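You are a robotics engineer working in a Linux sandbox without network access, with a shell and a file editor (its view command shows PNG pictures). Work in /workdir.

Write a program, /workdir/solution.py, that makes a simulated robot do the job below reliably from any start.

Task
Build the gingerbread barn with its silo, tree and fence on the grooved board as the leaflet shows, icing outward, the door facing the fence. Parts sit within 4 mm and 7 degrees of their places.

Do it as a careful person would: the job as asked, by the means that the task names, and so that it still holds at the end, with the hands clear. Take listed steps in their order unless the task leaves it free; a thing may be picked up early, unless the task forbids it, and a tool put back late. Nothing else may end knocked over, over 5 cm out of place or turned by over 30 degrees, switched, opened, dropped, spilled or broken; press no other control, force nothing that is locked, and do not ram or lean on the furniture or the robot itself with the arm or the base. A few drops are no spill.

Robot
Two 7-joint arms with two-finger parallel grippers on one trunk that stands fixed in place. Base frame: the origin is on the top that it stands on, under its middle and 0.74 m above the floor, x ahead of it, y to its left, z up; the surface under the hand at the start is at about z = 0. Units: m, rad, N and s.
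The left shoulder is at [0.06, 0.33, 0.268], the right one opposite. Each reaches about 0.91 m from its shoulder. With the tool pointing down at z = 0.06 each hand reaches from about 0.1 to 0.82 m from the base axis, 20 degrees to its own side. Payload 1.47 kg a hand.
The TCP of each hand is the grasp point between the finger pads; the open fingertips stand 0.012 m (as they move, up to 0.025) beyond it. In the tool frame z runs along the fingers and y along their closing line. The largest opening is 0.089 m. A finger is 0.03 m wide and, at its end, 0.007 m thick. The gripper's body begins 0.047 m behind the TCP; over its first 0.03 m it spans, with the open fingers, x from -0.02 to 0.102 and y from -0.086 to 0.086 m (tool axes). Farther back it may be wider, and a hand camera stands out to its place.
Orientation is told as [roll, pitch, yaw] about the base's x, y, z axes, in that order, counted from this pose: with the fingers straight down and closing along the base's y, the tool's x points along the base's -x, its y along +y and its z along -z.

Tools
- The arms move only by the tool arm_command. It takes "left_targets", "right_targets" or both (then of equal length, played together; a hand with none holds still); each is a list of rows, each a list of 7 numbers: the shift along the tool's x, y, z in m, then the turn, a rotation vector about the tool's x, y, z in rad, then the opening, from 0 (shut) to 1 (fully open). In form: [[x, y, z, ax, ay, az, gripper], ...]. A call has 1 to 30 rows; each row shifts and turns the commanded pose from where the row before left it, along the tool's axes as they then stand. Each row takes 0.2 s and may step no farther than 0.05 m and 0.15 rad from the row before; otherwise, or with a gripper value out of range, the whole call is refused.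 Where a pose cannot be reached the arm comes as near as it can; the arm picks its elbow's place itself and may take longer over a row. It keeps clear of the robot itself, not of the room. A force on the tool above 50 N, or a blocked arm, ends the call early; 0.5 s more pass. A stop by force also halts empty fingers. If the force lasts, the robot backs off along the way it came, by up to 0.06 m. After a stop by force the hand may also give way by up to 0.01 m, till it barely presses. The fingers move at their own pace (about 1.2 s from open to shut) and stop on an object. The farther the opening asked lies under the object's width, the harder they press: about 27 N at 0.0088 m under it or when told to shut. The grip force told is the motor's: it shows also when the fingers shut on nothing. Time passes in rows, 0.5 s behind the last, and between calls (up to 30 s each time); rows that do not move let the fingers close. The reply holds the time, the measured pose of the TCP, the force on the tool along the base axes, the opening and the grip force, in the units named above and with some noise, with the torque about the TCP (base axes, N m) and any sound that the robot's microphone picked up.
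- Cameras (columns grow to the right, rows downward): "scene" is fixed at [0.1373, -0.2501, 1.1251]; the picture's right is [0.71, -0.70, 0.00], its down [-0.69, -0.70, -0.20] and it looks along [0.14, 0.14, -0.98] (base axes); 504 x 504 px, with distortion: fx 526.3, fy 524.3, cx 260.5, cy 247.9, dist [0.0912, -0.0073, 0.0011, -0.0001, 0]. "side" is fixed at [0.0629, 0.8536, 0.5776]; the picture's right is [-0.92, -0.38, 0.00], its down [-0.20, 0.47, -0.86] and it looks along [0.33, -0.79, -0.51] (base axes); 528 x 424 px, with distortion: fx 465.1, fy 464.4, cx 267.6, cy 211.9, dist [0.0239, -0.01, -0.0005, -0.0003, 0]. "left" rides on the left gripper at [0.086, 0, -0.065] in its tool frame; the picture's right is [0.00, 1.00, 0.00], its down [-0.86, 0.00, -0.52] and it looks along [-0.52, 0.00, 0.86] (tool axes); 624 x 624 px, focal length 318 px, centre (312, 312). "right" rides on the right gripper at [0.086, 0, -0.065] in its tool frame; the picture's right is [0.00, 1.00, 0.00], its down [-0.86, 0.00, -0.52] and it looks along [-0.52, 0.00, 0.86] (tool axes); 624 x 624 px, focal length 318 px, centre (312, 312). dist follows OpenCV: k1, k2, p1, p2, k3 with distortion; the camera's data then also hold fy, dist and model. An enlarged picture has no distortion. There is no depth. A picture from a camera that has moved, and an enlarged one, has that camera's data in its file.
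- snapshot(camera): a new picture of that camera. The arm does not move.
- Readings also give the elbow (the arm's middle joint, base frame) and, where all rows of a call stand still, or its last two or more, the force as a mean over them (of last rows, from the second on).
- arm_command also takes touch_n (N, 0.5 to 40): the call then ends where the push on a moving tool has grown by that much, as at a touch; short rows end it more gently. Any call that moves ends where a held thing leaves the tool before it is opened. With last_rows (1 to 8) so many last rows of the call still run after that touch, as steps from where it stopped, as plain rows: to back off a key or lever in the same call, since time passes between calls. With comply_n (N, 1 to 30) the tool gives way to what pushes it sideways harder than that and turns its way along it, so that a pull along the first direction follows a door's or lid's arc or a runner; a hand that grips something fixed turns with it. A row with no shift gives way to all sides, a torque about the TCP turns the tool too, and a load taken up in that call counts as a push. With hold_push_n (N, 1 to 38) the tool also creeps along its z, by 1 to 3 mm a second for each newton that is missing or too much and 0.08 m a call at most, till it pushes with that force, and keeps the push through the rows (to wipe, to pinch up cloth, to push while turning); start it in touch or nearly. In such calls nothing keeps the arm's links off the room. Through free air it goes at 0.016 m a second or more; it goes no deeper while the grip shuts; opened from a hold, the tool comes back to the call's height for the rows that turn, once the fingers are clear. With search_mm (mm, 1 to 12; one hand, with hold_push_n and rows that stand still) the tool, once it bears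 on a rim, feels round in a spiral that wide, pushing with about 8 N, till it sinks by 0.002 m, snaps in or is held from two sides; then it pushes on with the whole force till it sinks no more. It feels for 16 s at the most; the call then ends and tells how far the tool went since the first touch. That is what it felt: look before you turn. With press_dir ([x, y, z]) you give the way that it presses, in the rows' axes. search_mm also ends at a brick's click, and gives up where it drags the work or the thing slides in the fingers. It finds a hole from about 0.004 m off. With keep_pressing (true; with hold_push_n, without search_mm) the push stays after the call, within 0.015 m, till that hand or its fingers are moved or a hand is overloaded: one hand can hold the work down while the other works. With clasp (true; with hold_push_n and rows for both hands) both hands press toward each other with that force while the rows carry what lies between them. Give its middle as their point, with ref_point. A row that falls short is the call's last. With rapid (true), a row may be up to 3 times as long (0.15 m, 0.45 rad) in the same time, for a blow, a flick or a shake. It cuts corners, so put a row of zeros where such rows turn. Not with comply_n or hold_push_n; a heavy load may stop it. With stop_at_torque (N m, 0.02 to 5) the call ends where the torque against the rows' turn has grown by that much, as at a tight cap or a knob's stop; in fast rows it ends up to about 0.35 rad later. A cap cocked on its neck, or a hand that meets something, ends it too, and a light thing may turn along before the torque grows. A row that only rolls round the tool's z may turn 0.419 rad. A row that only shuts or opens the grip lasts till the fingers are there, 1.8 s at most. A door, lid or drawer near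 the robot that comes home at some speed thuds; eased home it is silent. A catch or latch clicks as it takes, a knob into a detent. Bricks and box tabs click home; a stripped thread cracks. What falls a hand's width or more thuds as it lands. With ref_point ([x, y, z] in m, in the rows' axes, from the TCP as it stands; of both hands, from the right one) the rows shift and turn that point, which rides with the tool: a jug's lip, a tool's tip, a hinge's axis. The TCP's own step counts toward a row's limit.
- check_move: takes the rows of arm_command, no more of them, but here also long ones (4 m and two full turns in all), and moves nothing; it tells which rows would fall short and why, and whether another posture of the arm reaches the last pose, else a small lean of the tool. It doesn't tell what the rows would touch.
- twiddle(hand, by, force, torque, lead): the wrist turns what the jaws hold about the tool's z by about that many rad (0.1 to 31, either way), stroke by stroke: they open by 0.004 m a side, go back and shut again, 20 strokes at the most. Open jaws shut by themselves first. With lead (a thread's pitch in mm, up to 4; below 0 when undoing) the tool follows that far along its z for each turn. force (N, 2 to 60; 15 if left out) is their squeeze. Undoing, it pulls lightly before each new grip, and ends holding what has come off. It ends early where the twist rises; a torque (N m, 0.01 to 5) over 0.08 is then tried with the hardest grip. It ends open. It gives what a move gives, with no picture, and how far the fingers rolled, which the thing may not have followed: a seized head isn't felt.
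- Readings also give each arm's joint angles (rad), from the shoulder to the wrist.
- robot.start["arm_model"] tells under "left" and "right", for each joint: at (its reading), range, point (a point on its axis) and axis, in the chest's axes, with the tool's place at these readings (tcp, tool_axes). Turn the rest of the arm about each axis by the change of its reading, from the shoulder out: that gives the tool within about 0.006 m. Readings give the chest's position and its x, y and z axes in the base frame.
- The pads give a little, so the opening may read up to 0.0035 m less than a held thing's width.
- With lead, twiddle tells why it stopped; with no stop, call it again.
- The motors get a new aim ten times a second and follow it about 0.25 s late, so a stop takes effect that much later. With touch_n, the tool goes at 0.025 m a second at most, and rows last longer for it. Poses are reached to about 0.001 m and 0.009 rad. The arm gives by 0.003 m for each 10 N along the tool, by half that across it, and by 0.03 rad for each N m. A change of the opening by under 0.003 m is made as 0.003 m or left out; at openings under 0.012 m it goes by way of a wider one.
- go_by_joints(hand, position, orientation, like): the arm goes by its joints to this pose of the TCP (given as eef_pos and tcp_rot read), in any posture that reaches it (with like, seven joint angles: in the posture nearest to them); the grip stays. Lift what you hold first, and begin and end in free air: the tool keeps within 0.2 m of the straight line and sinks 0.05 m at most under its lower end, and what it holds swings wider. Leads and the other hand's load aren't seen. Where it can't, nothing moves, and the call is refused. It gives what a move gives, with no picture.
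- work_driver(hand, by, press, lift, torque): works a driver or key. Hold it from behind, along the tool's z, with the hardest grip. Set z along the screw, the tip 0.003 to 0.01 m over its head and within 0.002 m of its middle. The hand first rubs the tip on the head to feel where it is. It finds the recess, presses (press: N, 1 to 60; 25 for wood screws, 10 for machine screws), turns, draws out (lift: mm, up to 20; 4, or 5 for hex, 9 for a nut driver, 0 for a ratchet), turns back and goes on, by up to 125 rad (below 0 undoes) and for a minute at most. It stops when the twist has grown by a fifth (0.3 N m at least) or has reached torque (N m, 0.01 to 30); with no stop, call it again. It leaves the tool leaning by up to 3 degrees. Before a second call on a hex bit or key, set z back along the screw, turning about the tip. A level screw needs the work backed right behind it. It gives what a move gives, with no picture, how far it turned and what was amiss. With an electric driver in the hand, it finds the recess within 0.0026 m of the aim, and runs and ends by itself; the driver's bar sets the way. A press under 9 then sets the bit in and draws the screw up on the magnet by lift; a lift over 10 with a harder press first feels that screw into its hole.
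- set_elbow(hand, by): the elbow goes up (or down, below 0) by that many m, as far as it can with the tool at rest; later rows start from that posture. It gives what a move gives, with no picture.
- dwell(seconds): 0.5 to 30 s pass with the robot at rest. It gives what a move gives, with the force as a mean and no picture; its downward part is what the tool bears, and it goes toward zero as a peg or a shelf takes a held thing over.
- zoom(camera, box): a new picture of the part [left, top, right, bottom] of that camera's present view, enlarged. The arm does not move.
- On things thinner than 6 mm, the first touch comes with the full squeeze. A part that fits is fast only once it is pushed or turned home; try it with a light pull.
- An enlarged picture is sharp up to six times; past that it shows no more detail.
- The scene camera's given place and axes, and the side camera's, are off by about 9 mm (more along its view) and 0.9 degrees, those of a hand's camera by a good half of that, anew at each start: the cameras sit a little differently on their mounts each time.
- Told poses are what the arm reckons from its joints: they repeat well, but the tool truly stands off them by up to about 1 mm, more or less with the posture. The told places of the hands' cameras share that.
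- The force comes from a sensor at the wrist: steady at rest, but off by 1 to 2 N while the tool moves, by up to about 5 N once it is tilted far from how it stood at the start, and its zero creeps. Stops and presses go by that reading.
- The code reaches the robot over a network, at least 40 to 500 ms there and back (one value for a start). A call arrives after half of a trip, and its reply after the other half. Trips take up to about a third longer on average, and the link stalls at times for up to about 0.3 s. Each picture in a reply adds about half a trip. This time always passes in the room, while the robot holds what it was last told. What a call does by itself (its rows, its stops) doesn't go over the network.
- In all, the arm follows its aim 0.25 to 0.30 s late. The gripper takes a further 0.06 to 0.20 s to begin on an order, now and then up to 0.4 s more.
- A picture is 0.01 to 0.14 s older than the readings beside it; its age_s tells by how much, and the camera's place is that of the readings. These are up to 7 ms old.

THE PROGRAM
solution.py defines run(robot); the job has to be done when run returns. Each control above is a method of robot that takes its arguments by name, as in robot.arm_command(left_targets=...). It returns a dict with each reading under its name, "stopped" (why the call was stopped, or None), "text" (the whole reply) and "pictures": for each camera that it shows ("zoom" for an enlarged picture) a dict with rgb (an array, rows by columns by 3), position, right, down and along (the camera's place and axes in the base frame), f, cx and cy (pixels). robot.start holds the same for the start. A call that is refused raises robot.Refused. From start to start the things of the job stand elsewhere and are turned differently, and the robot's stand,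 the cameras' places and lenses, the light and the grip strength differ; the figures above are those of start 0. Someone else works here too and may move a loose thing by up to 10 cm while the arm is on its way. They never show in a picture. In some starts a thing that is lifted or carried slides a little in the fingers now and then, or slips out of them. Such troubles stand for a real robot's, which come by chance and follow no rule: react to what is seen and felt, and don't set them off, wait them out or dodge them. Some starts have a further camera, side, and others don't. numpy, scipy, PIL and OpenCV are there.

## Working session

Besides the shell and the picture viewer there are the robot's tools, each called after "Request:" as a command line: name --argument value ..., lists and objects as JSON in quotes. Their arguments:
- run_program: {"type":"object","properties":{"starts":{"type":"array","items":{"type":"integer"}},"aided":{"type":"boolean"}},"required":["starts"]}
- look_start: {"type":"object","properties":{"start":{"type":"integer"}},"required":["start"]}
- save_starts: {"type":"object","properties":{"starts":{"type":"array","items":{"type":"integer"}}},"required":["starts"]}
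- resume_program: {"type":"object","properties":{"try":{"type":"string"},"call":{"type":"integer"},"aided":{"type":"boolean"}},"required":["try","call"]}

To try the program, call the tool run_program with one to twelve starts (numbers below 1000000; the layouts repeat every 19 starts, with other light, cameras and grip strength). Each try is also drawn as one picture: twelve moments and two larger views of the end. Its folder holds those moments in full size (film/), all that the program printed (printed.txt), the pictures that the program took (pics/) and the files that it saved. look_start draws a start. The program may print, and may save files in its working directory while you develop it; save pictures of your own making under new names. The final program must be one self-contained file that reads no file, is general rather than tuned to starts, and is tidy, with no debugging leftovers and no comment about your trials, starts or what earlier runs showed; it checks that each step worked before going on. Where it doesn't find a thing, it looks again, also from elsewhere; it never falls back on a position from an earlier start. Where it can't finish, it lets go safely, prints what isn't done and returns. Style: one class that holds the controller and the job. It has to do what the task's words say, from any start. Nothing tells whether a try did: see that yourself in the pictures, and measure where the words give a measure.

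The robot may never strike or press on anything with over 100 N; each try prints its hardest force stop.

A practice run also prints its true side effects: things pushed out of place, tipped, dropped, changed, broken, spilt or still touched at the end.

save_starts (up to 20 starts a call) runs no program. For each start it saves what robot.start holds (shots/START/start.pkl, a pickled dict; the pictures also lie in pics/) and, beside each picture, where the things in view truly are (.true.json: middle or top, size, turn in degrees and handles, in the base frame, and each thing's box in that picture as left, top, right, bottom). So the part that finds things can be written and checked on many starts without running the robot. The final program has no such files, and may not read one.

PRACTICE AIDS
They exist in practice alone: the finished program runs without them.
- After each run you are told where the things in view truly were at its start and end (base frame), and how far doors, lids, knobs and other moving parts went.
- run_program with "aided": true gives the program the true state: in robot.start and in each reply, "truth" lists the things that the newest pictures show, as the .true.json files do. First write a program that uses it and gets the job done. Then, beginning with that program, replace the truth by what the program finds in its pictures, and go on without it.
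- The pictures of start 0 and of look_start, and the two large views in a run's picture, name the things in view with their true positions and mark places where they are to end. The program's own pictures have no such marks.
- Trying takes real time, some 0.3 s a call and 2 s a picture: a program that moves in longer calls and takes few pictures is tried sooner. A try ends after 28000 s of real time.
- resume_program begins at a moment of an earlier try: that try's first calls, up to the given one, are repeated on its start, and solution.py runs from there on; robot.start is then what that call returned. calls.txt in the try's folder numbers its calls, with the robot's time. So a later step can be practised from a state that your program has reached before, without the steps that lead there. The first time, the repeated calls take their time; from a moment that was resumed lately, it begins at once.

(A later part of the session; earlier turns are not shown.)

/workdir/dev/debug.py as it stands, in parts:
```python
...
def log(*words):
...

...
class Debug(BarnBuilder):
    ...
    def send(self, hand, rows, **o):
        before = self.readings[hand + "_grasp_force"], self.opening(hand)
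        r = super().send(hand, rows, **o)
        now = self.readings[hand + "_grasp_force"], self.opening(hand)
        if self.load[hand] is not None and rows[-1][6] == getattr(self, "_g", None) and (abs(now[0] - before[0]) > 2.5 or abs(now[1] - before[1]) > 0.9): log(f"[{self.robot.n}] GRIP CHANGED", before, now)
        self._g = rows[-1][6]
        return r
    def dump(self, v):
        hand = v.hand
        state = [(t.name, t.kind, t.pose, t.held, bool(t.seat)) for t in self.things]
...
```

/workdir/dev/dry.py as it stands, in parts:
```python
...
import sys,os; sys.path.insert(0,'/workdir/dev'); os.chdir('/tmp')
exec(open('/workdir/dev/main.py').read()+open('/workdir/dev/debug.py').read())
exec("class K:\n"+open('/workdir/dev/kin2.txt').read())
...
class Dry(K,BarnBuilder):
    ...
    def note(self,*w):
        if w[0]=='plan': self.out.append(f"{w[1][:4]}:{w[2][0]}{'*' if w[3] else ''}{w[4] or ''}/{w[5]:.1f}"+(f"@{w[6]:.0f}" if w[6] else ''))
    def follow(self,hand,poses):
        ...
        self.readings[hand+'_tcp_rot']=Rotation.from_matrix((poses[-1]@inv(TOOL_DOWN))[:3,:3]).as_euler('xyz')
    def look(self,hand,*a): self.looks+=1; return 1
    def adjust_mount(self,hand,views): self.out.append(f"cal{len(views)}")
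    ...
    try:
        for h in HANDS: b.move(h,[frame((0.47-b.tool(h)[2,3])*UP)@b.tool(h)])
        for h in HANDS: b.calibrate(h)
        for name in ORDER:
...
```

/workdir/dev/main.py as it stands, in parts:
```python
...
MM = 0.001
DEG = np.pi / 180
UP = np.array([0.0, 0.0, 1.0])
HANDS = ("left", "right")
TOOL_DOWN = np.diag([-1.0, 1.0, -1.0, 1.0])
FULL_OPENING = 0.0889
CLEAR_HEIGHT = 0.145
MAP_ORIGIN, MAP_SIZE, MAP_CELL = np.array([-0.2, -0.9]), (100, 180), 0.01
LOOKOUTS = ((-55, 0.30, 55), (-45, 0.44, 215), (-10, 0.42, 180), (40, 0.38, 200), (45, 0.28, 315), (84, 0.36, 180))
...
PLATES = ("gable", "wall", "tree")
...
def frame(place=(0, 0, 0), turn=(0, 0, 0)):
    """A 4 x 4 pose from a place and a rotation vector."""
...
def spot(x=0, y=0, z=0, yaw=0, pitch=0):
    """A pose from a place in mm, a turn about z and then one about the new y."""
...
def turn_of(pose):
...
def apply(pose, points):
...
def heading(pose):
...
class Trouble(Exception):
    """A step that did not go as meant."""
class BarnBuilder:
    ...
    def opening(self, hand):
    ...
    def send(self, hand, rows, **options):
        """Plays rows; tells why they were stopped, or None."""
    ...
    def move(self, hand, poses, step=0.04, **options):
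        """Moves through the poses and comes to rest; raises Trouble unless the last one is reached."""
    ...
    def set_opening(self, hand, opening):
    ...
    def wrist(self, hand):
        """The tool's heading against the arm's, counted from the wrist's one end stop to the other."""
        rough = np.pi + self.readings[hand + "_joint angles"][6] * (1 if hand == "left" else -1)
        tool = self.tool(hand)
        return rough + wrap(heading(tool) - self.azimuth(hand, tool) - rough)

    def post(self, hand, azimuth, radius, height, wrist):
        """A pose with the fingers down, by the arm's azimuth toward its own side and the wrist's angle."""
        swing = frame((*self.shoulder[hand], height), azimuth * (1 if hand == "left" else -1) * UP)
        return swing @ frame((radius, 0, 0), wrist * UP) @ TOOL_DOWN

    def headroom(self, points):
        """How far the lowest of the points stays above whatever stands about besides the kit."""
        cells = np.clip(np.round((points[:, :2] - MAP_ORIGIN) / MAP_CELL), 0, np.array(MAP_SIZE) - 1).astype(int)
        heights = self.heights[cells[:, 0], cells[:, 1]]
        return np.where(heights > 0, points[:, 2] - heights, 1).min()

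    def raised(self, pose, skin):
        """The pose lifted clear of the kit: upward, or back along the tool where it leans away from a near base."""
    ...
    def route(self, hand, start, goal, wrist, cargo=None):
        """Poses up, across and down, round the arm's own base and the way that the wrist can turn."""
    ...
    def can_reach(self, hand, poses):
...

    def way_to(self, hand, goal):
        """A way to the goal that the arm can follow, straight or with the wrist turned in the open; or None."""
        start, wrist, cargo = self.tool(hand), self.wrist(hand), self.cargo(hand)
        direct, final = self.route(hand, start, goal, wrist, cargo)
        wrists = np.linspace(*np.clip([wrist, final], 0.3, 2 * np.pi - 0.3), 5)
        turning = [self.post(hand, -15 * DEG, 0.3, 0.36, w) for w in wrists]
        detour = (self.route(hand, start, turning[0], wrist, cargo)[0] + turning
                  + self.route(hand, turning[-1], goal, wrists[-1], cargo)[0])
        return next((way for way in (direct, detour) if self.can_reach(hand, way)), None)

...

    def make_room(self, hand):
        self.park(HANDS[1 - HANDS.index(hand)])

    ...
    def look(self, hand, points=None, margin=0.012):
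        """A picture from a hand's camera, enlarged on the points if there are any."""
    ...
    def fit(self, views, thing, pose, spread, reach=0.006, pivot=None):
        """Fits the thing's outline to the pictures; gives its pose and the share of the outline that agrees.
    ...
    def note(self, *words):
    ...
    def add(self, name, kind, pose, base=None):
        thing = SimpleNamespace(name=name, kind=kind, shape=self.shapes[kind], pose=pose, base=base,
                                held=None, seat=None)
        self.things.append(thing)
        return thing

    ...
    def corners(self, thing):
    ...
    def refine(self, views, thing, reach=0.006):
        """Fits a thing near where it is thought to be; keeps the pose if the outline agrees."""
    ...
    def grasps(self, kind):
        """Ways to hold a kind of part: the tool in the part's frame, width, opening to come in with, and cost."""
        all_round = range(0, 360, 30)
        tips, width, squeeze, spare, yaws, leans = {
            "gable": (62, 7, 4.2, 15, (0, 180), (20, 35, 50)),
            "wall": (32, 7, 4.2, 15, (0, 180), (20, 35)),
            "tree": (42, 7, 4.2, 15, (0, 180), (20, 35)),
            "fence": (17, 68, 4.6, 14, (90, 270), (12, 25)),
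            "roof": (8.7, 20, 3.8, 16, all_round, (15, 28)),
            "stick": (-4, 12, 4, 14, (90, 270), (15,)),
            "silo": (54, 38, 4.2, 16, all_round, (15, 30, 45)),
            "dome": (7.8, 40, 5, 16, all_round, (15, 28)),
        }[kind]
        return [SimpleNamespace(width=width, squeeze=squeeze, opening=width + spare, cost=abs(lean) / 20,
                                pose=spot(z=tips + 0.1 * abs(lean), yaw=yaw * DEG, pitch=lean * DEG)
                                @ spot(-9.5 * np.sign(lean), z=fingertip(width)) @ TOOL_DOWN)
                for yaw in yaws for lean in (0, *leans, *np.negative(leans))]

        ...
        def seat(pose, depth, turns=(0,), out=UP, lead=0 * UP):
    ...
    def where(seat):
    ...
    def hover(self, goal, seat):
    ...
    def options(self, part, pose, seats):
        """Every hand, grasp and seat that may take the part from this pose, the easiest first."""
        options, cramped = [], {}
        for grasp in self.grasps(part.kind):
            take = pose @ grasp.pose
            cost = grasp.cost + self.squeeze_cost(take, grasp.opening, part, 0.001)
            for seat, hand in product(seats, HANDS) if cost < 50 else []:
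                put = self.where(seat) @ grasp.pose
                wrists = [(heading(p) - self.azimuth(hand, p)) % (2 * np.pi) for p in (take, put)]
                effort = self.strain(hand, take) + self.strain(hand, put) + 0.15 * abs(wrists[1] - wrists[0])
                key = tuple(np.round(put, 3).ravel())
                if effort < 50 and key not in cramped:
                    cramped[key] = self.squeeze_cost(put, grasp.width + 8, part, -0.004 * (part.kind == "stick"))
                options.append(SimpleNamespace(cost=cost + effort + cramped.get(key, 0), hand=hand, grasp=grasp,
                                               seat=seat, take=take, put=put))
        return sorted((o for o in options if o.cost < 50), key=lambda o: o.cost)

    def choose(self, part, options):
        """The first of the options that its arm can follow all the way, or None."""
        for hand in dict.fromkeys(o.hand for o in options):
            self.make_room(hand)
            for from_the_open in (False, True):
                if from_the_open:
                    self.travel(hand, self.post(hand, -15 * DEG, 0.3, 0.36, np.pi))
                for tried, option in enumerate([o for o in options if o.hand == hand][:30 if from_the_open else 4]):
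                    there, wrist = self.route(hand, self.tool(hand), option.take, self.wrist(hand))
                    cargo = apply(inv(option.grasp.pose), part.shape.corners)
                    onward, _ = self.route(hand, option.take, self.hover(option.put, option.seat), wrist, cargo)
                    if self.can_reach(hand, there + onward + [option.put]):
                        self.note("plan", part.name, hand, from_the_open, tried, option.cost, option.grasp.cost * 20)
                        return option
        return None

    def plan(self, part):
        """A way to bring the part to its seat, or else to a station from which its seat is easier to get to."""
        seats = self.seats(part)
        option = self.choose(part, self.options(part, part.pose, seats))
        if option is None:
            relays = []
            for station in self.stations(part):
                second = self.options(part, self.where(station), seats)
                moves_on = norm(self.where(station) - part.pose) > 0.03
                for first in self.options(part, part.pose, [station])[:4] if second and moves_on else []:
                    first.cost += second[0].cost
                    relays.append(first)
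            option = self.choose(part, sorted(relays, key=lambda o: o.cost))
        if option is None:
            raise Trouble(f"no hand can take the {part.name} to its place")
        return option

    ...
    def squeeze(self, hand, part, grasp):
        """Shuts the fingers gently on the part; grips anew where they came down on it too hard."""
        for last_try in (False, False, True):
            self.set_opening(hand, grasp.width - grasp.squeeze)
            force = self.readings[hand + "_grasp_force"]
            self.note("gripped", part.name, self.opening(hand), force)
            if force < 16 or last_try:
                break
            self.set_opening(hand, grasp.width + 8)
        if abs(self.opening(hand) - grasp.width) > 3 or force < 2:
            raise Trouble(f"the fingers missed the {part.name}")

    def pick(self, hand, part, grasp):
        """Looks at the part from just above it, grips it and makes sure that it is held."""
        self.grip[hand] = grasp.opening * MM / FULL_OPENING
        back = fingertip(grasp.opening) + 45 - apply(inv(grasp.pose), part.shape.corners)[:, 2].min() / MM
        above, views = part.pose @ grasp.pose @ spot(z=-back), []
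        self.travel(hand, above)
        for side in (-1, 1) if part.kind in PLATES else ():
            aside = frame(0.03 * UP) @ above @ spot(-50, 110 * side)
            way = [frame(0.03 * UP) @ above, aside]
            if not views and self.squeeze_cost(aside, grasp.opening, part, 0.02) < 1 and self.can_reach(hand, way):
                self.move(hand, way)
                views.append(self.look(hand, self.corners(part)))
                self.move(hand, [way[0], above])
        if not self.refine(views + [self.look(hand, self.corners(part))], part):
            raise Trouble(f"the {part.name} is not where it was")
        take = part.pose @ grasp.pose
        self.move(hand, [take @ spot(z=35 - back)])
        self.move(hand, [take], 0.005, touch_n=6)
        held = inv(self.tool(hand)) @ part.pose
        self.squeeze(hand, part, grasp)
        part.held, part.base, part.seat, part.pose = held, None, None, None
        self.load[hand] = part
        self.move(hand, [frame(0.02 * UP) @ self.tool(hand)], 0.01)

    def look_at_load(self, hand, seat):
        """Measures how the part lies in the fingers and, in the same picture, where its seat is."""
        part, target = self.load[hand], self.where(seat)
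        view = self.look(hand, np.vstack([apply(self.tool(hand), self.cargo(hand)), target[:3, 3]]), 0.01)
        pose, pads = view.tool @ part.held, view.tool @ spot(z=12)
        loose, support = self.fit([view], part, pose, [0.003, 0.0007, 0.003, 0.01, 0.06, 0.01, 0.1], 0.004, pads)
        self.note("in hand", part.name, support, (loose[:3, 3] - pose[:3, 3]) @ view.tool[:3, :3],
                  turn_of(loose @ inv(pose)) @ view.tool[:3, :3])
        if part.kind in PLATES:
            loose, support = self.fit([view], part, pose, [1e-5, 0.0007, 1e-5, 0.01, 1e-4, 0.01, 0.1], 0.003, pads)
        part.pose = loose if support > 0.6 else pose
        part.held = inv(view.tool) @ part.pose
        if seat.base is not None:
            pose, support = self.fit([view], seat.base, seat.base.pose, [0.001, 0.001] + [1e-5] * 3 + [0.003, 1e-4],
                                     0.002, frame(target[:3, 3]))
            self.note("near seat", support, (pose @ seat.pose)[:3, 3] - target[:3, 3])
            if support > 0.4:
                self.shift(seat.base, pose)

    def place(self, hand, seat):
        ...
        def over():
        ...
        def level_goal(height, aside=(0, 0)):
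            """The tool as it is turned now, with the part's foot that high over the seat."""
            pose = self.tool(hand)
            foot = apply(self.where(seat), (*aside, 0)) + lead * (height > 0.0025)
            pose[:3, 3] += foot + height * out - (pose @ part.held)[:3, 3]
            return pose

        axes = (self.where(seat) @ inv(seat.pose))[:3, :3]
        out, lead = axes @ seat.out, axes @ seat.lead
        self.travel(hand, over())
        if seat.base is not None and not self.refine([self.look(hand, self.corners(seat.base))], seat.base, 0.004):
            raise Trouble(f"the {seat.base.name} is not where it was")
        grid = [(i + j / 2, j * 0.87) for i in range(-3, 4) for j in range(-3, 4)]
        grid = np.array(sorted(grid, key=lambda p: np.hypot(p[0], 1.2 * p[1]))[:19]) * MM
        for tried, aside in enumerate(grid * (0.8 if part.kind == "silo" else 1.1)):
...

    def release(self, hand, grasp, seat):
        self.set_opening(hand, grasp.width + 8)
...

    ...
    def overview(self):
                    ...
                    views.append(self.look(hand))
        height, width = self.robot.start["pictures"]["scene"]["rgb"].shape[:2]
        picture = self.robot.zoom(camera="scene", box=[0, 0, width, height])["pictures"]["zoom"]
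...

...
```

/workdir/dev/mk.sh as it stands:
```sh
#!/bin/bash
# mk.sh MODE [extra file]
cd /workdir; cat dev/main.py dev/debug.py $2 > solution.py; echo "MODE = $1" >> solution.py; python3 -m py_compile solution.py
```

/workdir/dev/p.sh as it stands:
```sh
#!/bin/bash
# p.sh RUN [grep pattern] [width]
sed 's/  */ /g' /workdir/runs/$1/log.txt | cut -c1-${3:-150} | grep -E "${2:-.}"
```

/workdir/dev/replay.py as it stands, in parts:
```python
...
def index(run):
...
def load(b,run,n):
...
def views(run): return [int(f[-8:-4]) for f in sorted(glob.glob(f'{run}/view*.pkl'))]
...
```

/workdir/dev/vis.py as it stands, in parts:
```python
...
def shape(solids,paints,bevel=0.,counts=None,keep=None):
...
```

Request:
run_program --starts '[1]' --aided true

```text
start 1: the program ran to its end; ended at 105 s after 62 calls; force stops 0; side effects: none; picture: runs/027_start1/film.png
truly, at the start (base frame, m): grooved cake board middle [0.203, 0.157, 0.01], turned 86.0 degrees; door gable middle [0.395, 0.346, 0.055], turned -100.0 degrees; window gable middle [0.418, -0.079, 0.055], turned -114.0 degrees; gingerbread wall middle [0.344, 0.355, 0.034], turned -100.0 degrees; gingerbread roof middle [0.198, 0.504, 0.012], turned -140.0 degrees; gingerbread wall middle [0.371, -0.059, 0.034], turned -114.0 degrees; gingerbread roof middle [0.133, -0.126, 0.012], turned -164.0 degrees; peppermint stick middle [0.485, 0.44, 0.02], turned -174.0 degrees; gingerbread silo middle [0.392, -0.193, 0.043], turned 122.0 degrees; candy dome middle [0.21, -0.274, 0.015], turned 164.0 degrees; gingerbread tree middle [0.323, -0.038, 0.044], turned -114.0 degrees; gingerbread fence middle [0.293, 0.365, 0.025], turned -100.0 degrees; biscuit rest middle [0.344,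 0.355, 0.009], turned -100.0 degrees; biscuit rest middle [0.371, -0.059, 0.009], turned -114.0 degrees; gingerbread leaflet middle [0.585, 0.146, 0.133], turned -92.0 degrees; candy rest middle [0.485, 0.44, 0.01], turned -84.0 degrees
truly, at the end (base frame, m): grooved cake board middle [0.203, 0.157, 0.01], turned 86.0 degrees; door gable middle [0.395, 0.346, 0.055], turned -100.0 degrees; window gable middle [0.418, -0.079, 0.055], turned -114.0 degrees; gingerbread wall middle [0.344, 0.355, 0.034], turned -100.0 degrees; gingerbread roof middle [0.198, 0.504, 0.012], turned -140.0 degrees; gingerbread wall middle [0.371, -0.059, 0.034], turned -114.0 degrees; gingerbread roof middle [0.133, -0.126, 0.012], turned -164.0 degrees; peppermint stick middle [0.485, 0.44, 0.02], turned -174.0 degrees; gingerbread silo middle [0.392, -0.193, 0.043], turned 122.0 degrees; candy dome middle [0.21, -0.274, 0.015], turned 164.0 degrees; gingerbread tree middle [0.323, -0.038, 0.044], turned -114.0 degrees; gingerbread fence middle [0.293, 0.365, 0.025], turned -100.0 degrees
EXC Trouble('the right hand did not arrive (stopped in row 27 (right hand): the arm was blocked; the com
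seated 0 hops 0 []
```

```bash
cd /workdir && dev/p.sh 027_start1
```

```text
right A [-0.5 0.1 0.4] [-0. -0.2 -0. ] [ 0. 2. -2.]
right A [-0.5 0.3 -0.1] [ 0.1 -0. 0.6] [ 0. 2. -2.]
right A [-0. -0. 0.1] [-0.1 -0. -0.1] [ 2. 2. -2.]
right A [-0.5 -0.2 -0.4] [ 0.6 -0.2 0.1] [ 0. 2. -2.]
right A [-0.3 -0.4 -0.2] [0.3 0.5 0.6] [ 0. 2. -2.]
right A [-0.5 -0.1 -0.2] [ 0.3 -0.2 0.1] [ 0. 2. -2.]
right A [ 0.1 -0.4 -0.8] [-0.1 0.7 0.3] [ 0. 2. -2.]
right A [ 0.3 0.1 -0.2] [-0.2 -0.5 0.4] [ 2. 2. -2.]
right B [0.5 0.2 0.2] [-0.6 0.4 0.2] [ 0. 2. -2.]
right B [ 0.1 -0.3 -0.2] [ 0.7 0.6 -0.1] [ 2. 2. -2.]
right B [-0.8 0.2 -0.4] [0.2 0. 0.7] [ 2. 2. -2.]
right B [ 0.3 -0.2 -0.1] [-0.8 -0.3 -0.2] [ 0. 2. -2.]
right B [-0.2 0.2 -0.2] [ 0.1 -0.1 -0.2] [ 0. 2. -2.]
right B [ 0.1 -0.1 -0.1] [ 0.2 0.1 -0.2] [ 0. 2. -2.]
right B [ 0.5 0. -0. ] [-0.5 0.2 0.1] [ 2. 2. -2.]
right B [-0.1 0.3 -0.1] [-0.4 -0.6 -0.3] [ 2. 2. -2.]
 [62 arm_command] the right forearm leant on something, up to 23 N | stops so far: 1 | stopped in row 27 (right hand): the arm was blocked; the comman
Traceback (most recent call last):
 File "solution.py", line 1017, in run
 b.build()
 ~~~~~~~^^
 File "solution.py", line 1074, in build
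 self.make_room(hand)
 ~~~~~~~~~~~~~~^^^^^^
 File "solution.py", line 370, in make_room
 self.park(HANDS[1 - HANDS.index(hand)])
 ~~~~~~~~~^^^^^^^^^^^^^^^^^^^^^^^^^^^^^^
 File "solution.py", line 367, in park
 self.travel(hand, goal)
 ~~~~~~~~~~~^^^^^^^^^^^^
 File "solution.py", line 361, in travel
 self.move(hand, way)
 ~~~~~~~~~^^^^^^^^^^^
 File "solution.py", line 275, in move
 raise Trouble(f"the {hand} hand did not arrive ({stopped or 'out of reach'})")
<run_path>.Trouble: the right hand did not arrive (stopped in row 27 (right hand): the arm was blocked; the commanded pose is now the measured one)
cpu 0.50864259
```

```bash
cd /workdir && tail -4 runs/027_start1/calls.txt | cut -c1-600; ls runs/027_start1/film; grep -c . runs/027_start1/calls.txt; python3 - <<'E'
import sys; sys.path.insert(0,'dev')
from replay import *
for run in ('runs/026_start1','runs/026_start2'):
  for hand in HANDS:
    D=[]
    for n in views(run):
        d=pickle.load(open(f'{run}/view{n:04d}.pkl','rb'))
        if d['hand']==hand: D.append(apply(inv(d['tool']),np.array(d['pic']['position']))*1000)
    D=np.array(D); print(run,hand,len(D),D.mean(0),D.std(0))
print(D[:12]); print(d['pic'])
E
```

```text
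59 96.8 s arm_command
60 98.5 s arm_command
61 98.7 s check_move
62 104.6 s arm_command
00_0s.png
01_12s.png
02_17s.png
03_28s.png
04_39s.png
05_52s.png
06_58s.png
07_70s.png
08_81s.png
09_93s.png
10_98s.png
11_105s.png
62
runs/026_start1 left 22 [ 86.56   0.04 -64.93] [0.65 0.54 0.18]
runs/026_start1 right 18 [ 86.2   -0.16 -64.41] [0.62 0.69 0.16]
runs/026_start2 left 11 [ 86.2    0.14 -64.95] [0.63 0.7  0.11]
runs/026_start2 right 24 [ 86.32   0.15 -64.4 ] [0.52 0.86 0.13]
[[ 87.31   0.16 -64.29]
 [ 85.46  -0.36 -64.39]
 [ 85.71  -0.41 -64.56]
 [ 85.8    0.82 -64.45]
 [ 87.24   0.42 -64.26]
 [ 86.08   1.32 -64.38]
 [ 86.46   0.78 -64.33]
 [ 85.71   0.94 -64.46]
 [ 85.5   -0.08 -64.24]
 [ 86.04  -0.97 -64.46]
 [ 86.56  -0.71 -64.41]
 [ 86.97   0.08 -64.4 ]]
{'position': array([ 0.29, -0.58,  0.19]), 'right': array([-0.98, -0.19,  0.  ]), 'down': array([-0.16,  0.84,  0.52]), 'along': array([-0.1 ,  0.51, -0.85]), 'f': 561.7, 'cx': 293.4, 'cy': 247.5, 'age_s': 0.022}
```

View /workdir/runs/027_start1/film.png

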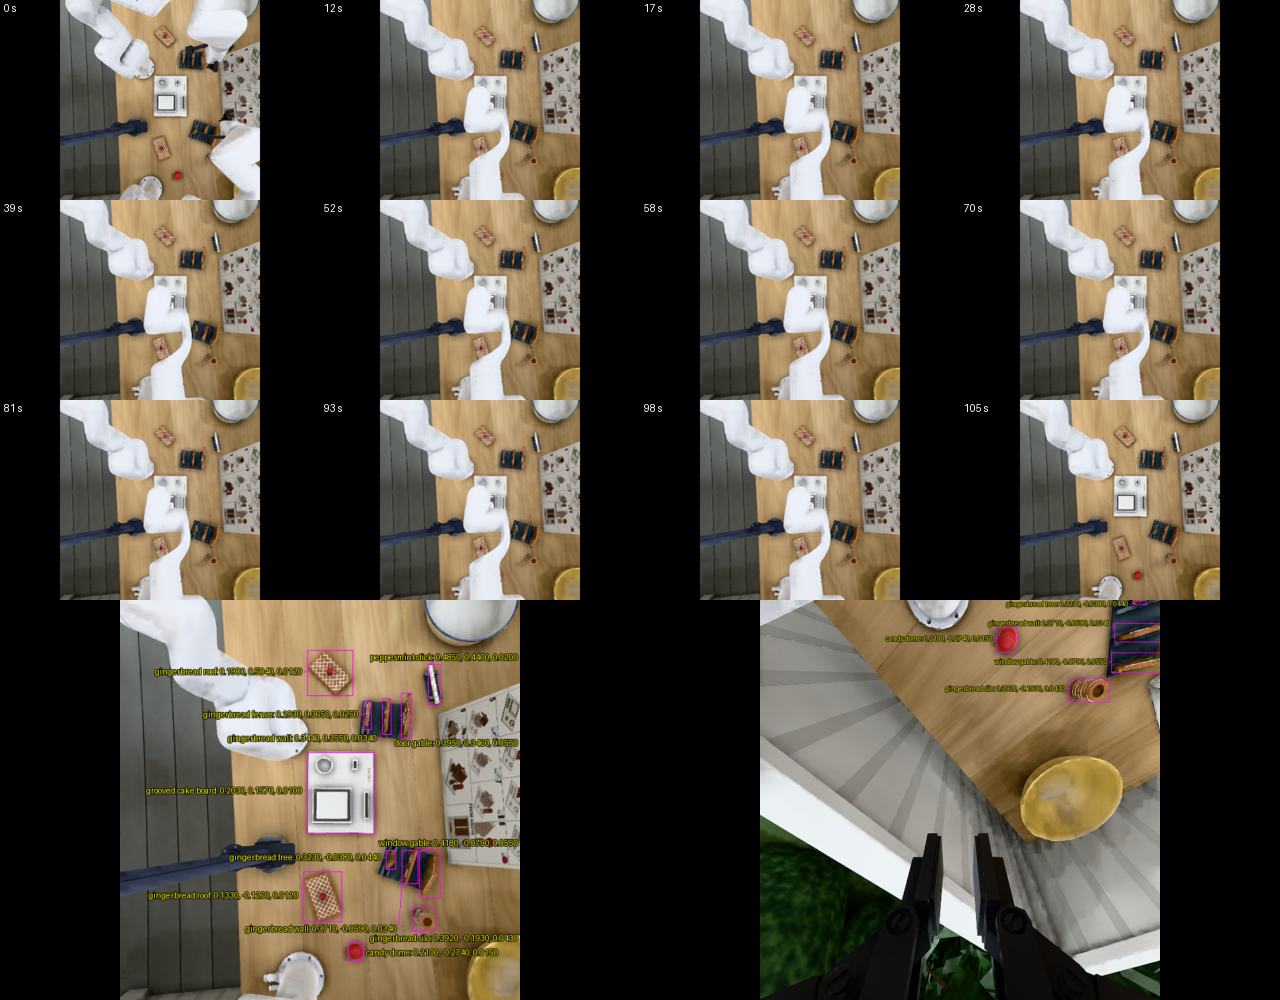

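```bash
cd /workdir && cat > solution.py <<'E'
def run(robot):
    for k in ("right_eef_pos","right_tcp_rot","right_joint angles","right_elbow","left_eef_pos","left_elbow"): print(k, robot.start[k])
    print(robot.start["text"][-500:])
    for c in ("side","left"): robot.snapshot(camera=c)
E
```

```text
(no output)
```

Request:
resume_program --try "027_start1" --call 62

```text
start 1: the program ran to its end; ended at 105 s after 2 calls; force stops 0; side effects: none; picture: runs/028_start1/film.png
truly, at the start (base frame, m): grooved cake board middle [0.203, 0.157, 0.01], turned 86.0 degrees; door gable middle [0.395, 0.346, 0.055], turned -100.0 degrees; window gable middle [0.418, -0.079, 0.055], turned -114.0 degrees; gingerbread wall middle [0.344, 0.355, 0.034], turned -100.0 degrees; gingerbread roof middle [0.198, 0.504, 0.012], turned -140.0 degrees; gingerbread wall middle [0.371, -0.059, 0.034], turned -114.0 degrees; gingerbread roof middle [0.133, -0.126, 0.012], turned -164.0 degrees; peppermint stick middle [0.485, 0.44, 0.02], turned -174.0 degrees; gingerbread silo middle [0.392, -0.193, 0.043], turned 122.0 degrees; candy dome middle [0.21, -0.274, 0.015], turned 164.0 degrees; gingerbread tree middle [0.323, -0.038, 0.044], turned -114.0 degrees; gingerbread fence middle [0.293, 0.365, 0.025], turned -100.0 degrees; biscuit rest middle [0.344, 0.355, 0.009], turned -100.0 degrees; biscuit rest middle [0.371, -0.059, 0.009], turned -114.0 degrees; gingerbread leaflet middle [0.585, 0.146, 0.133], turned -92.0 degrees; candy rest middle [0.485, 0.44, 0.01], turned -84.0 degrees
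truly, at the end (base frame, m): grooved cake board middle [0.203, 0.157, 0.01], turned 86.0 degrees; door gable middle [0.395, 0.346, 0.055], turned -100.0 degrees; window gable middle [0.418, -0.079, 0.055], turned -114.0 degrees; gingerbread wall middle [0.344, 0.355, 0.034], turned -100.0 degrees; gingerbread roof middle [0.198, 0.504, 0.012], turned -140.0 degrees; gingerbread wall middle [0.371, -0.059, 0.034], turned -114.0 degrees; gingerbread roof middle [0.133, -0.126, 0.012], turned -164.0 degrees; peppermint stick middle [0.485, 0.44, 0.02], turned -174.0 degrees; gingerbread silo middle [0.392, -0.193, 0.043], turned 122.0 degrees; candy dome middle [0.21, -0.274, 0.015], turned 164.0 degrees; gingerbread tree middle [0.323, -0.038, 0.044], turned -114.0 degrees; gingerbread fence middle [0.293, 0.365, 0.025], turned -100.0 degrees
right_eef_pos [0.2597, -0.4474, 0.4821]
right_tcp_rot [0.009, -0.003, -0.686]
right_joint angles [1.358, -1.148, -0.438, 1.744, -0.618, 2.4, -1.772]
right_elbow [0.029, -0.577, 0.4311]
left_eef_pos [0.1019, 0.7276, 0.4802]
left_elbow [-0.035, 0.3771, 0.5459]
.0]
right_opening: 0.0175
right_grasp_force: 0.1
right_joint angles: [1.358, -1.148, -0.438, 1.744, -0.618, 2.4, -1.772]
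right_elbow: [0.029, -0.577, 0.4311]
right joints allow a turn about the tool's z of: [6.283, -1.571]
the right forearm leant on something, up to 23 N
chest position: [-0.0001, 0.0, 0.2681]
chest axes: [[1.0, -0.0001, 0.0], [0.0001, 1.0, -0.0001], [0.0, 0.0001, 1.0]]
stops so far: 1
stopped in row 27 (right hand): the arm was blocked; the commanded pose is now the measured one
```

```bash
cd /workdir
python3 - <<'E'
import sys; sys.path.insert(0,'dev')
from replay import *
run='runs/026_start1'
for hand in HANDS:
    for n in views(run):
        d=pickle.load(open(f'{run}/view{n:04d}.pkl','rb'))
        if d['hand']==hand: print(hand,n,(np.array(d['pic']['position'])-apply(d['tool'],(0.086,0,-0.065)))*1000,d['tool'][:3,3]*1000,round(heading(d['tool'])/DEG))
E
```

```text
left 7 [-0.66 -0.97 -0.18] [232.3  85.3 469.6] 0
left 10 [-0.16 -0.75  0.31] [371.9  18.3 469.7] 170
left 13 [ 0.41 -1.    0.25] [472.3 257.5 469.8] 170
left 16 [ 0.21 -0.45 -0.13] [351.3 574.3 469. ] -120
left 19 [-0.23 -0.87 -0.34] [257.9 528.2 469.4] 0
left 22 [ 0.13 -0.36 -0.14] [ 96.7 687.6 470.5] -96
left 49 [-0.01 -0.31  0.05] [336.4 146.6 237.7] -90
left 52 [ 0.48 -0.79  0.18] [303.7  82.9 280.7] -150
left 55 [ 0.44 -1.01 -0.03] [107.7  11.6 289.5] 155
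left 58 [-0.07 -1.05 -0.06] [326.4 210.  236.5] 109
left 61 [-0.31 -0.94 -0.01] [257.5  34.7 298.3] 50
left 64 [-0.3  -0.92 -0.05] [172.1  46.  228. ] -10
left 145 [ 0.1  -0.65  0.11] [278.1 316.1 203.4] -100
left 147 [ 0.17 -0.24  0.07] [395.  345.6 174. ] -100
left 164 [ 0.15 -1.36 -0.27] [222.9 117.4 122.1] 86
left 165 [ 0.15 -1.37 -0.28] [222.9 117.4 122.1] 86
left 176 [-0.28 -1.31 -0.08] [222.8 118.  118.1] 86
left 187 [-0.07 -1.2   0.01] [222.9 118.9 117.5] 86
left 197 [ 0.16 -1.39 -0.15] [223.9 116.8 117.9] 86
left 208 [-0.24 -1.04 -0.37] [224.2 117.  117.6] 86
left 218 [ 0.19 -1.02 -0.27] [225.7 118.9 117.8] 86
left 229 [ 0.01 -1.22 -0.1 ] [222.5 119.1 117.6] 87
right 28 [-1.33  0.07 -0.84] [231.5 -84.6 469.3] 0
right 31 [-0.74 -0.34 -0.18] [371.4 -19.4 470.2] -170
right 34 [-0.67 -0.06 -0.44] [ 473.4 -257.1  470.1] -170
right 37 [-0.79 -0.67 -0.63] [ 352.4 -574.4  468.7] 121
right 40 [-1.32 -0.3  -0.69] [ 257.9 -527.4  470.8] 0
right 43 [-0.91 -0.64 -0.55] [  97.3 -688.4  469. ] 96
right 72 [-1.13 -0.24 -0.48] [283.7  50.5 236.9] 34
right 75 [-1.1  -0.13 -0.83] [106.3  76.7 281.3] -27
right 78 [-0.81  0.03 -0.51] [376.3 160.3 288.7] -81
right 81 [-0.82 -0.1  -0.63] [304.6  71.6 236.1] -126
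right 84 [-0.46 -0.51 -0.48] [247.   30.6 298.4] 173
right 87 [-0.91 -0.5  -0.81] [311.6 193.9 227.2] 114
right 93 [-0.68  0.39 -0.53] [297.2 -79.3 203.1] -114
right 95 [-0.56  0.06 -0.56] [418.  -78.9 173.8] -114
right 111 [-0.77  0.29 -0.74] [128.6 124.9 123.8] -94
right 112 [-0.85  0.29 -0.74] [128.6 124.9 123.8] -94
right 123 [-0.95 -0.05 -0.42] [128.9 123.9 118.6] -94
right 136 [-0.86  0.2  -0.49] [130.  124.8 165. ] -95
```

```bash
cd /workdir && cat > dev/ed.py <<'E'
"""Small helpers for editing dev/main.py."""
P='/workdir/dev/main.py'
class S: s=open(P).read()
def sub(a,b,new):
    i=S.s.index(a); j=S.s.index(b,i+1); S.s=S.s[:i]+new+S.s[j:]
def rep(a,new):
    assert S.s.count(a)==1,(S.s.count(a),a); S.s=S.s.replace(a,new)
def save():
    compile(S.s,P,'exec'); open(P,'w').write(S.s); print(S.s.count('\n'),'lines')
E
cd dev && python3 - <<'E'
from ed import *
rep("CLEAR_HEIGHT = 0.145\n","CLEAR_HEIGHT, FLYING_HEIGHT = 0.145, 0.43\nSIDES = {\"left\": 1, \"right\": -1}\n")
rep('''np.pi + self.readings[hand + "_joint angles"][6] * (1 if hand == "left" else -1)''','''np.pi + self.readings[hand + "_joint angles"][6] * SIDES[hand]''')
sub("    def post(self","    def headroom",'''    def post(self, hand, azimuth, radius, height, wrist):
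        """A pose with the fingers down, by the arm's azimuth and reach and the wrist's angle."""
        return frame((*self.shoulder[hand], height), azimuth * UP) @ frame((radius, 0, 0), wrist * UP) @ TOOL_DOWN

    def post_over(self, hand, pose):
        """Azimuth, radius, height and wrist angle of the high post from which a pose is best come to."""
        wrist_pose = pose @ spot(z=-247)
        azimuth = self.azimuth(hand, wrist_pose)
        radius = np.clip(norm(wrist_pose[:2, 3] - self.shoulder[hand]), 0.3, 0.45)
        return azimuth, radius, FLYING_HEIGHT, np.clip((heading(pose) - azimuth) % (2 * np.pi), 0.2, 2 * np.pi - 0.2)

''')
sub("    def way_to(self","    def make_room",'''    def climb(self, hand):
        """Takes the hand up to where nothing stands in its way."""
        tool = self.tool(hand)
        if tool[2, 3] > FLYING_HEIGHT - 0.02:
            return
        wrist = np.clip(self.wrist(hand), 0.2, 2 * np.pi - 0.2)
        goal = self.post(hand, *self.post_over(hand, tool)[:3], wrist)
        way = self.route(hand, tool, goal, self.wrist(hand), self.cargo(hand))[0]
        if not self.can_reach(hand, way):
            way = [way[0], way[0] @ spot(z=-60)]
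        self.move(hand, way)

    def fly(self, hand, azimuth, radius, height, wrist):
        """Goes by the joints to a high post and comes there with the elbow upright; tells whether it could."""
        self.climb(hand)
        start = self.azimuth(hand, self.tool(hand))
        for stop in np.linspace(start, azimuth, 2 + int(abs(azimuth - start) / 1.2))[1:]:
            pose = self.post(hand, stop, radius, height, wrist)
            like = [-SIDES[hand] * stop, -0.3, 0, 1.8, 0, 1.3, SIDES[hand] * (wrist - np.pi)]
            try:
                reply = self.robot.go_by_joints(hand=hand, position=pose[:3, 3].tolist(), like=[*map(float, like)],
                                                orientation=[0.0, 0.0, float(heading(pose))])
            except self.robot.Refused as refusal:
                self.note("refused", refusal)
                return False
            self.readings.update(reply)
            if reply["stopped"]:
                raise Trouble(f"the {hand} hand did not arrive ({reply['stopped']})")
        return True

    def way_to(self, hand, goal):
        """A way to the goal that the arm can follow, or None; for a far goal the hand first flies over it."""
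        near = abs(self.azimuth(hand, goal) - self.azimuth(hand, self.tool(hand))) < 0.5
        for flying in (False, True) if near or self.load[hand] else (True,):
            if not flying or self.fly(hand, *self.post_over(hand, goal)):
                way = self.route(hand, self.tool(hand), goal, self.wrist(hand), self.cargo(hand))[0]
                if self.can_reach(hand, way):
                    return way
        return None

    def travel(self, hand, goal):
        way = self.way_to(hand, goal)
        if way is None:
            raise Trouble(f"the {hand} hand finds no way")
        self.move(hand, way)

    def park(self, hand):
        """Swings the arm out to its own side, high above everything."""
        post = SIDES[hand] * 84 * DEG, 0.42, 0.48, np.pi
        if norm(self.tool(hand) - self.post(hand, *post)) > 0.1 and not self.fly(hand, *post):
            raise Trouble(f"the {hand} arm cannot get out of the way")

''')
sub("    def choose(self","    def plan(self",'''    def choose(self, part, options):
        """The first of the options that its arm can follow all the way, or None."""
        for hand in dict.fromkeys(o.hand for o in options):
            self.make_room(hand)
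            for tried, option in enumerate([o for o in options if o.hand == hand][:16]):
                if self.fly(hand, *self.post_over(hand, option.take)):
                    there, wrist = self.route(hand, self.tool(hand), option.take, self.wrist(hand))
                    cargo = apply(inv(option.grasp.pose), part.shape.corners)
                    onward, _ = self.route(hand, option.take, self.hover(option.put, option.seat), wrist, cargo)
                    if self.can_reach(hand, there + onward + [option.put]):
                        self.note("plan", part.name, hand, tried, option.cost, option.grasp.cost * 20)
                        return option
        return None

''')
sub('''        for hand in HANDS:
            self.grip[hand] = 0.2''',"        height, width = self.robot.start",'''        for hand in HANDS:
            self.grip[hand] = 0.2
            self.climb(hand)
        for hand in HANDS:
            self.make_room(hand)
            for azimuth, radius, wrist in LOOKOUTS:
                if self.fly(hand, SIDES[hand] * azimuth * DEG, radius, 0.47, SIDES[hand] * wrist % 360 * DEG):
                    views.append(self.look(hand))
''')
for k in ("gable\": (62","wall\": (32","tree\": (42"): rep(k+", 7, 4.2,",k+", 7, 3,")
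rep('''        for last_try in (False, False, True):
            self.set_opening(hand, grasp.width - grasp.squeeze)
            force = self.readings[hand + "_grasp_force"]
            self.note("gripped", part.name, self.opening(hand), force)
            if force < 16 or last_try:
                break
            self.set_opening(hand, grasp.width + 8)
''','''        for tried in range(3):
            if tried:
                self.set_opening(hand, grasp.opening)
            self.set_opening(hand, grasp.width - grasp.squeeze + 0.2 * tried)
            force = self.readings[hand + "_grasp_force"]
            self.note("gripped", part.name, self.opening(hand), force)
            if force < 16:
                break
''')
rep('''        self.squeeze(hand, part, grasp)
''','''        self.squeeze(hand, part, grasp)
        if part.kind in PLATES:
            skew = np.cross(held[:3, 1] * np.sign(held[1, 1]), (0, 1, 0))
            held = frame(turn=skew) @ held
            held[1, 3] = 0
''')
sub("    def look_at_load(self","        if seat.base is not None:\n            pose, support",'''    def look_at_load(self, hand, seat):
        """Measures how the part lies in the fingers and, in the same picture, where its seat is."""
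        part, target = self.load[hand], self.where(seat)
        if self.opening(hand) < part.grasp.width - 2 and self.readings[hand + "_grasp_force"] < 2:
            raise Trouble(f"the {part.name} slipped out")
        view = self.look(hand, np.vstack([apply(self.tool(hand), self.cargo(hand)), target[:3, 3]]), 0.01)
        guess = view.tool @ part.held
        if part.kind in PLATES:
            spread, pivot = [1e-5, 2e-4, 1e-5, 0.003, 1e-5, 0.003, 0.1], view.tool @ spot(86, 0, -65)
        else:
            spread, pivot = [0.003, 0.0007, 0.003, 0.01, 0.06, 0.01, 0.1], view.tool @ spot(z=12)
        pose, support = self.fit([view], part, guess, spread, 0.004, pivot)
        self.note("in hand", part.name, support, (pose[:3, 3] - guess[:3, 3]) @ view.tool[:3, :3],
                  turn_of(pose @ inv(guess)) @ view.tool[:3, :3])
        part.pose = pose if support > 0.6 else guess
        part.held = inv(view.tool) @ part.pose
''')
rep('''        part.held, part.base, part.seat, part.pose = held, None, None, None
''','''        part.held, part.grasp, part.base, part.seat, part.pose = held, grasp, None, None, None
''')
sub("        self.travel(hand, over())\n","    def release(self",'''        self.travel(hand, frame(0.025 * out) @ over())
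        if seat.base is not None and not self.refine([self.look(hand, self.corners(seat.base))], seat.base, 0.004):
            raise Trouble(f"the {seat.base.name} is not where it was")
        self.look_at_load(hand, seat)
        self.move(hand, [frame(0.015 * out) @ over(), over()], 0.004, touch_n=5)
        grid = [(i + j / 2, j * 0.87) for i in range(-3, 4) for j in range(-3, 4)]
        grid = np.array(sorted(grid, key=lambda p: np.hypot(p[0], 1.2 * p[1]))[:19]) * MM
        for tried, aside in enumerate(grid * (0.7 if part.kind == "silo" else 1.1)):
            self.look_at_load(hand, seat)
            if norm(turn_of(over() @ inv(self.tool(hand))) * (0.3, 0.3, 1)) > 0.004:
                self.move(hand, [frame(0.006 * out) @ over() @ frame(turn=(0.03, 0, 0)), frame(0.006 * out) @ over(),
                                 over()])
                self.look_at_load(hand, seat)
            stops = [(seat.depth + 0.007, 0.003), (seat.depth + 0.002, 0.002), (seat.depth - 0.003, 0.0006)]
            stops += [(0.016, 0.003)] * (seat.depth > 0.03) + [(-0.004, 0.001)]
            rows, last = [], self.tool(hand)
            for height, step in stops:
                rows += self.rows(hand, [level_goal(height, aside)], step, start=last)
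                last = level_goal(height, aside)
            stopped = self.send(hand, rows, touch_n=2)
            height = (self.tool(hand)[:3, 3] - level_goal(0)[:3, 3]) @ out
            self.note("lowered", part.name, tried, bool(stopped), height * 1000, aside,
                      (self.tool(hand)[:3, 3] - level_goal(0)[:3, 3]) @ self.where(seat)[:3, :3])
            if height < 0.0035:
                part.pose, part.base = self.where(seat), seat.base
                part.seat = seat if seat.base is self.board else None
                return
            self.move(hand, [frame(out * (seat.depth + 0.014 - height)) @ self.tool(hand)])
        raise Trouble(f"the {part.name} does not go in")

''')
rep("+ 0.15 * abs(wrists[1] - wrists[0])\n","+ 0.15 * abs(wrists[1] - wrists[0])\n")
rep('''                moves_on = norm(self.where(station) - part.pose) > 0.03
''','''                moves_on = all(norm(self.where(station) - pose) > 0.03 for pose in part.stays)
''')
rep('''        if option is None:
            relays = []
''','''        if option is None:
            relays = []
            part.stays.append(part.pose)
''')
rep("held=None, seat=None)","held=None, grasp=None, seat=None, stays=[])")
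save()
E
cd ..; dev/p.sh 026_start2 "check_move" 250 | awk -F'[][ ]+' '$2>100' | cut -c1-200 | sed 's/row [0-9, ]* (/(/' | cut -c1-150| head -24; dev/p.sh 026_start2 "lowered|gripp|plan"
```

```text
949 lines
 [101 check_move] left hand would fall short: (row 11: the arm is stretched; short by 0.035 m and 0.0 rad; no clear posture reaches the last pose from
 [102 check_move] left hand would fall short: (row 8: the arm would meet the other arm; short by 0.051 m and 0.209 rad; no clear posture reaches the l
 [103 check_move] left hand would fall short: (row 9: the arm would meet the other arm; short by 0.125 m and 0.192 rad; no clear posture reaches the l
 [104 check_move] left hand would fall short: (row 8: the arm would meet the robot's body; short by 0.159 m and 0.262 rad; no clear posture reaches th
 [108 check_move] left hand would fall short: (row 11: the arm is stretched; short by 0.024 m and 0.0 rad; no clear posture reaches the last pose from
 [109 check_move] left hand would fall short: (row 17: the arm would meet the other arm; short by 0.042 m and 0.017 rad; no clear posture reaches the 
 [110 check_move] left hand would fall short: (row 11: joint 7 at its end (1 is at the shoulder); short by 0.023 m and 0.0 rad; no clear posture reach
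 [111 check_move] left hand would fall short: (row 17: the arm would meet the other arm; short by 0.04 m and 0.017 rad; no clear posture reaches the l
 [114 check_move] right hand would fall short: (row 19: the arm would meet the robot's body; short by 0.028 m and 0.0 rad; no clear posture reaches th
 [115 check_move] right hand would fall short: (row 19: the arm would meet the robot's body; short by 0.023 m and 0.0 rad; no clear posture reaches th
 [118 check_move] right hand would fall short: (row 19: the arm would meet the robot's body; short by 0.032 m and 0.0 rad; no clear posture reaches th
 [119 check_move] right hand would fall short: (row 19: the arm would meet the robot's body; short by 0.035 m and 0.0 rad; no clear posture reaches th
 [152 check_move] right hand would fall short: (row 20: the arm would meet the robot's body; short by 0.007 m and 0.0 rad; no clear posture reaches th
 [153 check_move] right hand would fall short: (row 20: the arm would meet the robot's body; short by 0.01 m and 0.0 rad; no clear posture reaches the
 [154 check_move] right hand would fall short: (row 21: the arm would meet the robot's body; short by 0.009 m and 0.0 rad; no clear posture reaches th
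 [155 check_move] right hand would fall short: (row 15: the arm would meet the robot's body; short by 0.033 m and 0.314 rad; no clear posture reaches 
 [158 check_move] right hand would fall short: (row 20: the arm would meet the robot's body; short by 0.006 m and 0.0 rad; no clear posture reaches th
 [159 check_move] right hand would fall short: (row 20: the arm would meet the robot's body; short by 0.006 m and 0.0 rad; no clear posture reaches th
 [160 check_move] right hand would fall short: (row 21: the arm would meet the robot's body; short by 0.007 m and 0.0 rad; no clear posture reaches th
 [161 check_move] right hand would fall short: (row 15: joint 2, 4 at its end (1 is at the shoulder); short by 0.021 m and 0.209 rad; no clear posture
 [196 check_move] left hand would fall short: (row 11: the arm is stretched; short by 0.033 m and 0.0 rad; no clear posture reaches the last pose from
 [197 check_move] left hand would fall short: (row 17: the arm would meet the other arm; short by 0.034 m and 0.017 rad; no clear posture reaches the 
 [198 check_move] left hand would fall short: (row 11: joint 7 at its end (1 is at the shoulder); short by 0.033 m and 0.0 rad; no clear posture reach
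 [199 check_move] left hand would fall short: (row 17: the arm would meet the other arm; short by 0.031 m and 0.017 rad; no clear posture reaches the 
[120 t=160.4] plan window gable right False 0 7.69 0
[131 t=176.4] gripped window gable 6.1 23.2
[135 t=181.3] gripped window gable 5.7 27.2
[139 t=186.2] gripped window gable 5.7 26.6
[148 t=203.4] lowered window gable 0 True 0.663 [0. 0.] [ 0.01 -0.15 0.66]
[162 t=212.5] plan window gable right False 0 8.174 0
[173 t=228.9] gripped window gable 6.1 26.1
[177 t=233.3] gripped window gable 5.7 26.3
[181 t=238.4] gripped window gable 5.7 26.7
[190 t=255.6] lowered window gable 0 True 0.2579 [0. 0.] [1.14 0.1 0.26]
[214 t=279.9] plan window gable right False 0 7.69 0
[225 t=296.2] gripped window gable 5.7 26.9
[229 t=300.4] gripped window gable 5.7 26.7
[233 t=305.3] gripped window gable 5.7 27.1
[241 t=321.4] lowered window gable 0 True -0.1578 [0. 0.] [-0.18 -0.34 -0.16]
```

```bash
cd /workdir && python3 - <<'E'
s=open('dev/dry.py').read()
s=s.replace("    def look(self,hand,*a)","""    def fly(self,hand,az,r,h,w):
        self.climb(hand)
        p=self.post(hand,az,r,h,w); q=self.joints_for(hand,p,np.array([-SIDES[hand]*az,-0.3,0,1.8,0,1.3,SIDES[hand]*(w-np.pi)]))
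        if q is None: self.out.append('nofly'); return False
        self.Q.append(q)
        self.readings[hand+'_joint angles']=q; self.readings[hand+'_eef_pos']=p[:3,3]; self.readings[hand+'_tcp_rot']=[0,0,heading(p)]
        return True
    Q=[]
    def look(self,hand,*a)""")
s=s.replace("""{'*' if w[3] else ''}{w[4] or ''}/{w[5]:.1f}"+(f"@{w[6]:.0f}" if w[6] else ''))""","""{w[3] or ''}/{w[4]:.1f}"+(f"@{w[5]:.0f}" if w[5] else ''))""")
s=s.replace("        for h in HANDS: b.move(h,[frame((0.47-b.tool(h)[2,3])*UP)@b.tool(h)])\n","        for h in HANDS: b.climb(h)\n")
s+="\nQ=np.array(Dry.Q); print(Q.min(0),Q.max(0),Q.mean(0))\n"
open('dev/dry.py','w').write(s)
s=open('dev/debug.py').read()
s=s.replace("        self._g = rows[-1][6]\n","        self._g = rows[-1][6]\n        q = self.readings[hand + '_joint angles']\n        if abs(q[2]) > 0.6 and len(rows) > 8: log(f'[{self.robot.n}] swivel', hand, np.array(q), np.array(self.readings[hand + '_elbow']))\n")
open('dev/debug.py','w').write(s)
E
(python3 dev/dry.py 0 1 3 4 5 6 7 8 9 > /tmp/d1.txt 2>&1 & python3 dev/dry.py 10 11 12 13 14 15 16 17 18 > /tmp/d2.txt 2>&1; wait); cat /tmp/d1.txt /tmp/d2.txt | grep -E "!!|nofly|^\[|Error|[lr][0-9]+/" | cut -c1-220; dev/mk.sh Aided
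```

```text
1 cal6 cal6 wind:r/0.5 door:l/0.3 wall:l/0.4 wall:r/1.1 roof:l/2.7@15 roof:r/4.6@28 stic:l/4.0 silo:r1/2.0@15 dome:r/5.3@28 fenc:l/3.4@12 tree:r/3.2 (63 checks, 2s)
6 cal6 cal6 wind:r/0.1 door:l/0.4 wall:l4/4.2@20 wall:r/0.5 roof:l/2.1 roof:r/4.4@28 stic:l/2.9 silo:r/1.5@15 dome:r/3.8@15 fenc:l/5.3@25 tree:r/2.6 (67 checks, 2s)
7 cal6 cal6 wind:r/0.1 door:l/1.9@20 wall:r/2.3 wall:r/0.4 roof:l/2.2 !!move base (41 checks, 1s)
9 cal6 cal6 wind:r/0.6 door:l/2.6 wall:r/3.4 wall:l/0.5 roof:l/2.1 roof:r2/3.3@28 stic:l/3.2 silo:r/0.5 dome:r/2.7 fenc:l/7.7@25 tree:l/2.3 (69 checks, 2s)
[-1.47 -0.53 -0.    1.38 -0.    1.67 -2.69] [ 1.46 -0.04  0.    1.95  0.    1.83  2.78] [-0.06 -0.22 -0.    1.63  0.    1.73  0.02]
11 cal6 cal6 wind:l/0.5 door:l/3.5@20 wall:l/3.4 wall:r/1.4 roof:l/2.2 roof:r2/5.4@28 stic:l/4.1 silo:l/0.0 dome:l/2.2 fenc:l/9.8@25 fenc:r/3.6 tree:l/2.2 (90 checks, 3s)
14 cal6 cal6 wind:r/0.2 door:l/0.2 wall:l4/5.0@20 wall:r/0.2 roof:l/2.4@15 roof:r1/5.0@28 stic:l/3.0 silo:r/0.9 dome:r/3.2 fenc:l/5.6@25 tree:r1/4.8 (68 checks, 2s)
17 cal6 cal6 wind:r/0.8 door:l/0.3 wall:r/1.7 wall:l/0.6 roof:l/2.2 roof:r5/2.7 stic:l/3.4 silo:r/0.0 dome:r/2.3 fenc:r/5.1@12 tree:r/2.3 (71 checks, 2s)
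18 cal6 cal6 wind:l/0.5 door:l/0.1 wall:l/0.2 wall:r/0.5 roof:r5/4.3@28 roof:l/3.9 stic:l/2.9 silo:l/0.0 dome:l/2.6 fenc:l/4.2 tree:r/2.1 (67 checks, 2s)
[-1.47 -0.53 -0.    1.38 -0.    1.67 -2.62] [ 1.72 -0.04  0.    1.95  0.    1.83  2.53] [ 0.06 -0.21 -0.    1.62  0.    1.73 -0.02]
```

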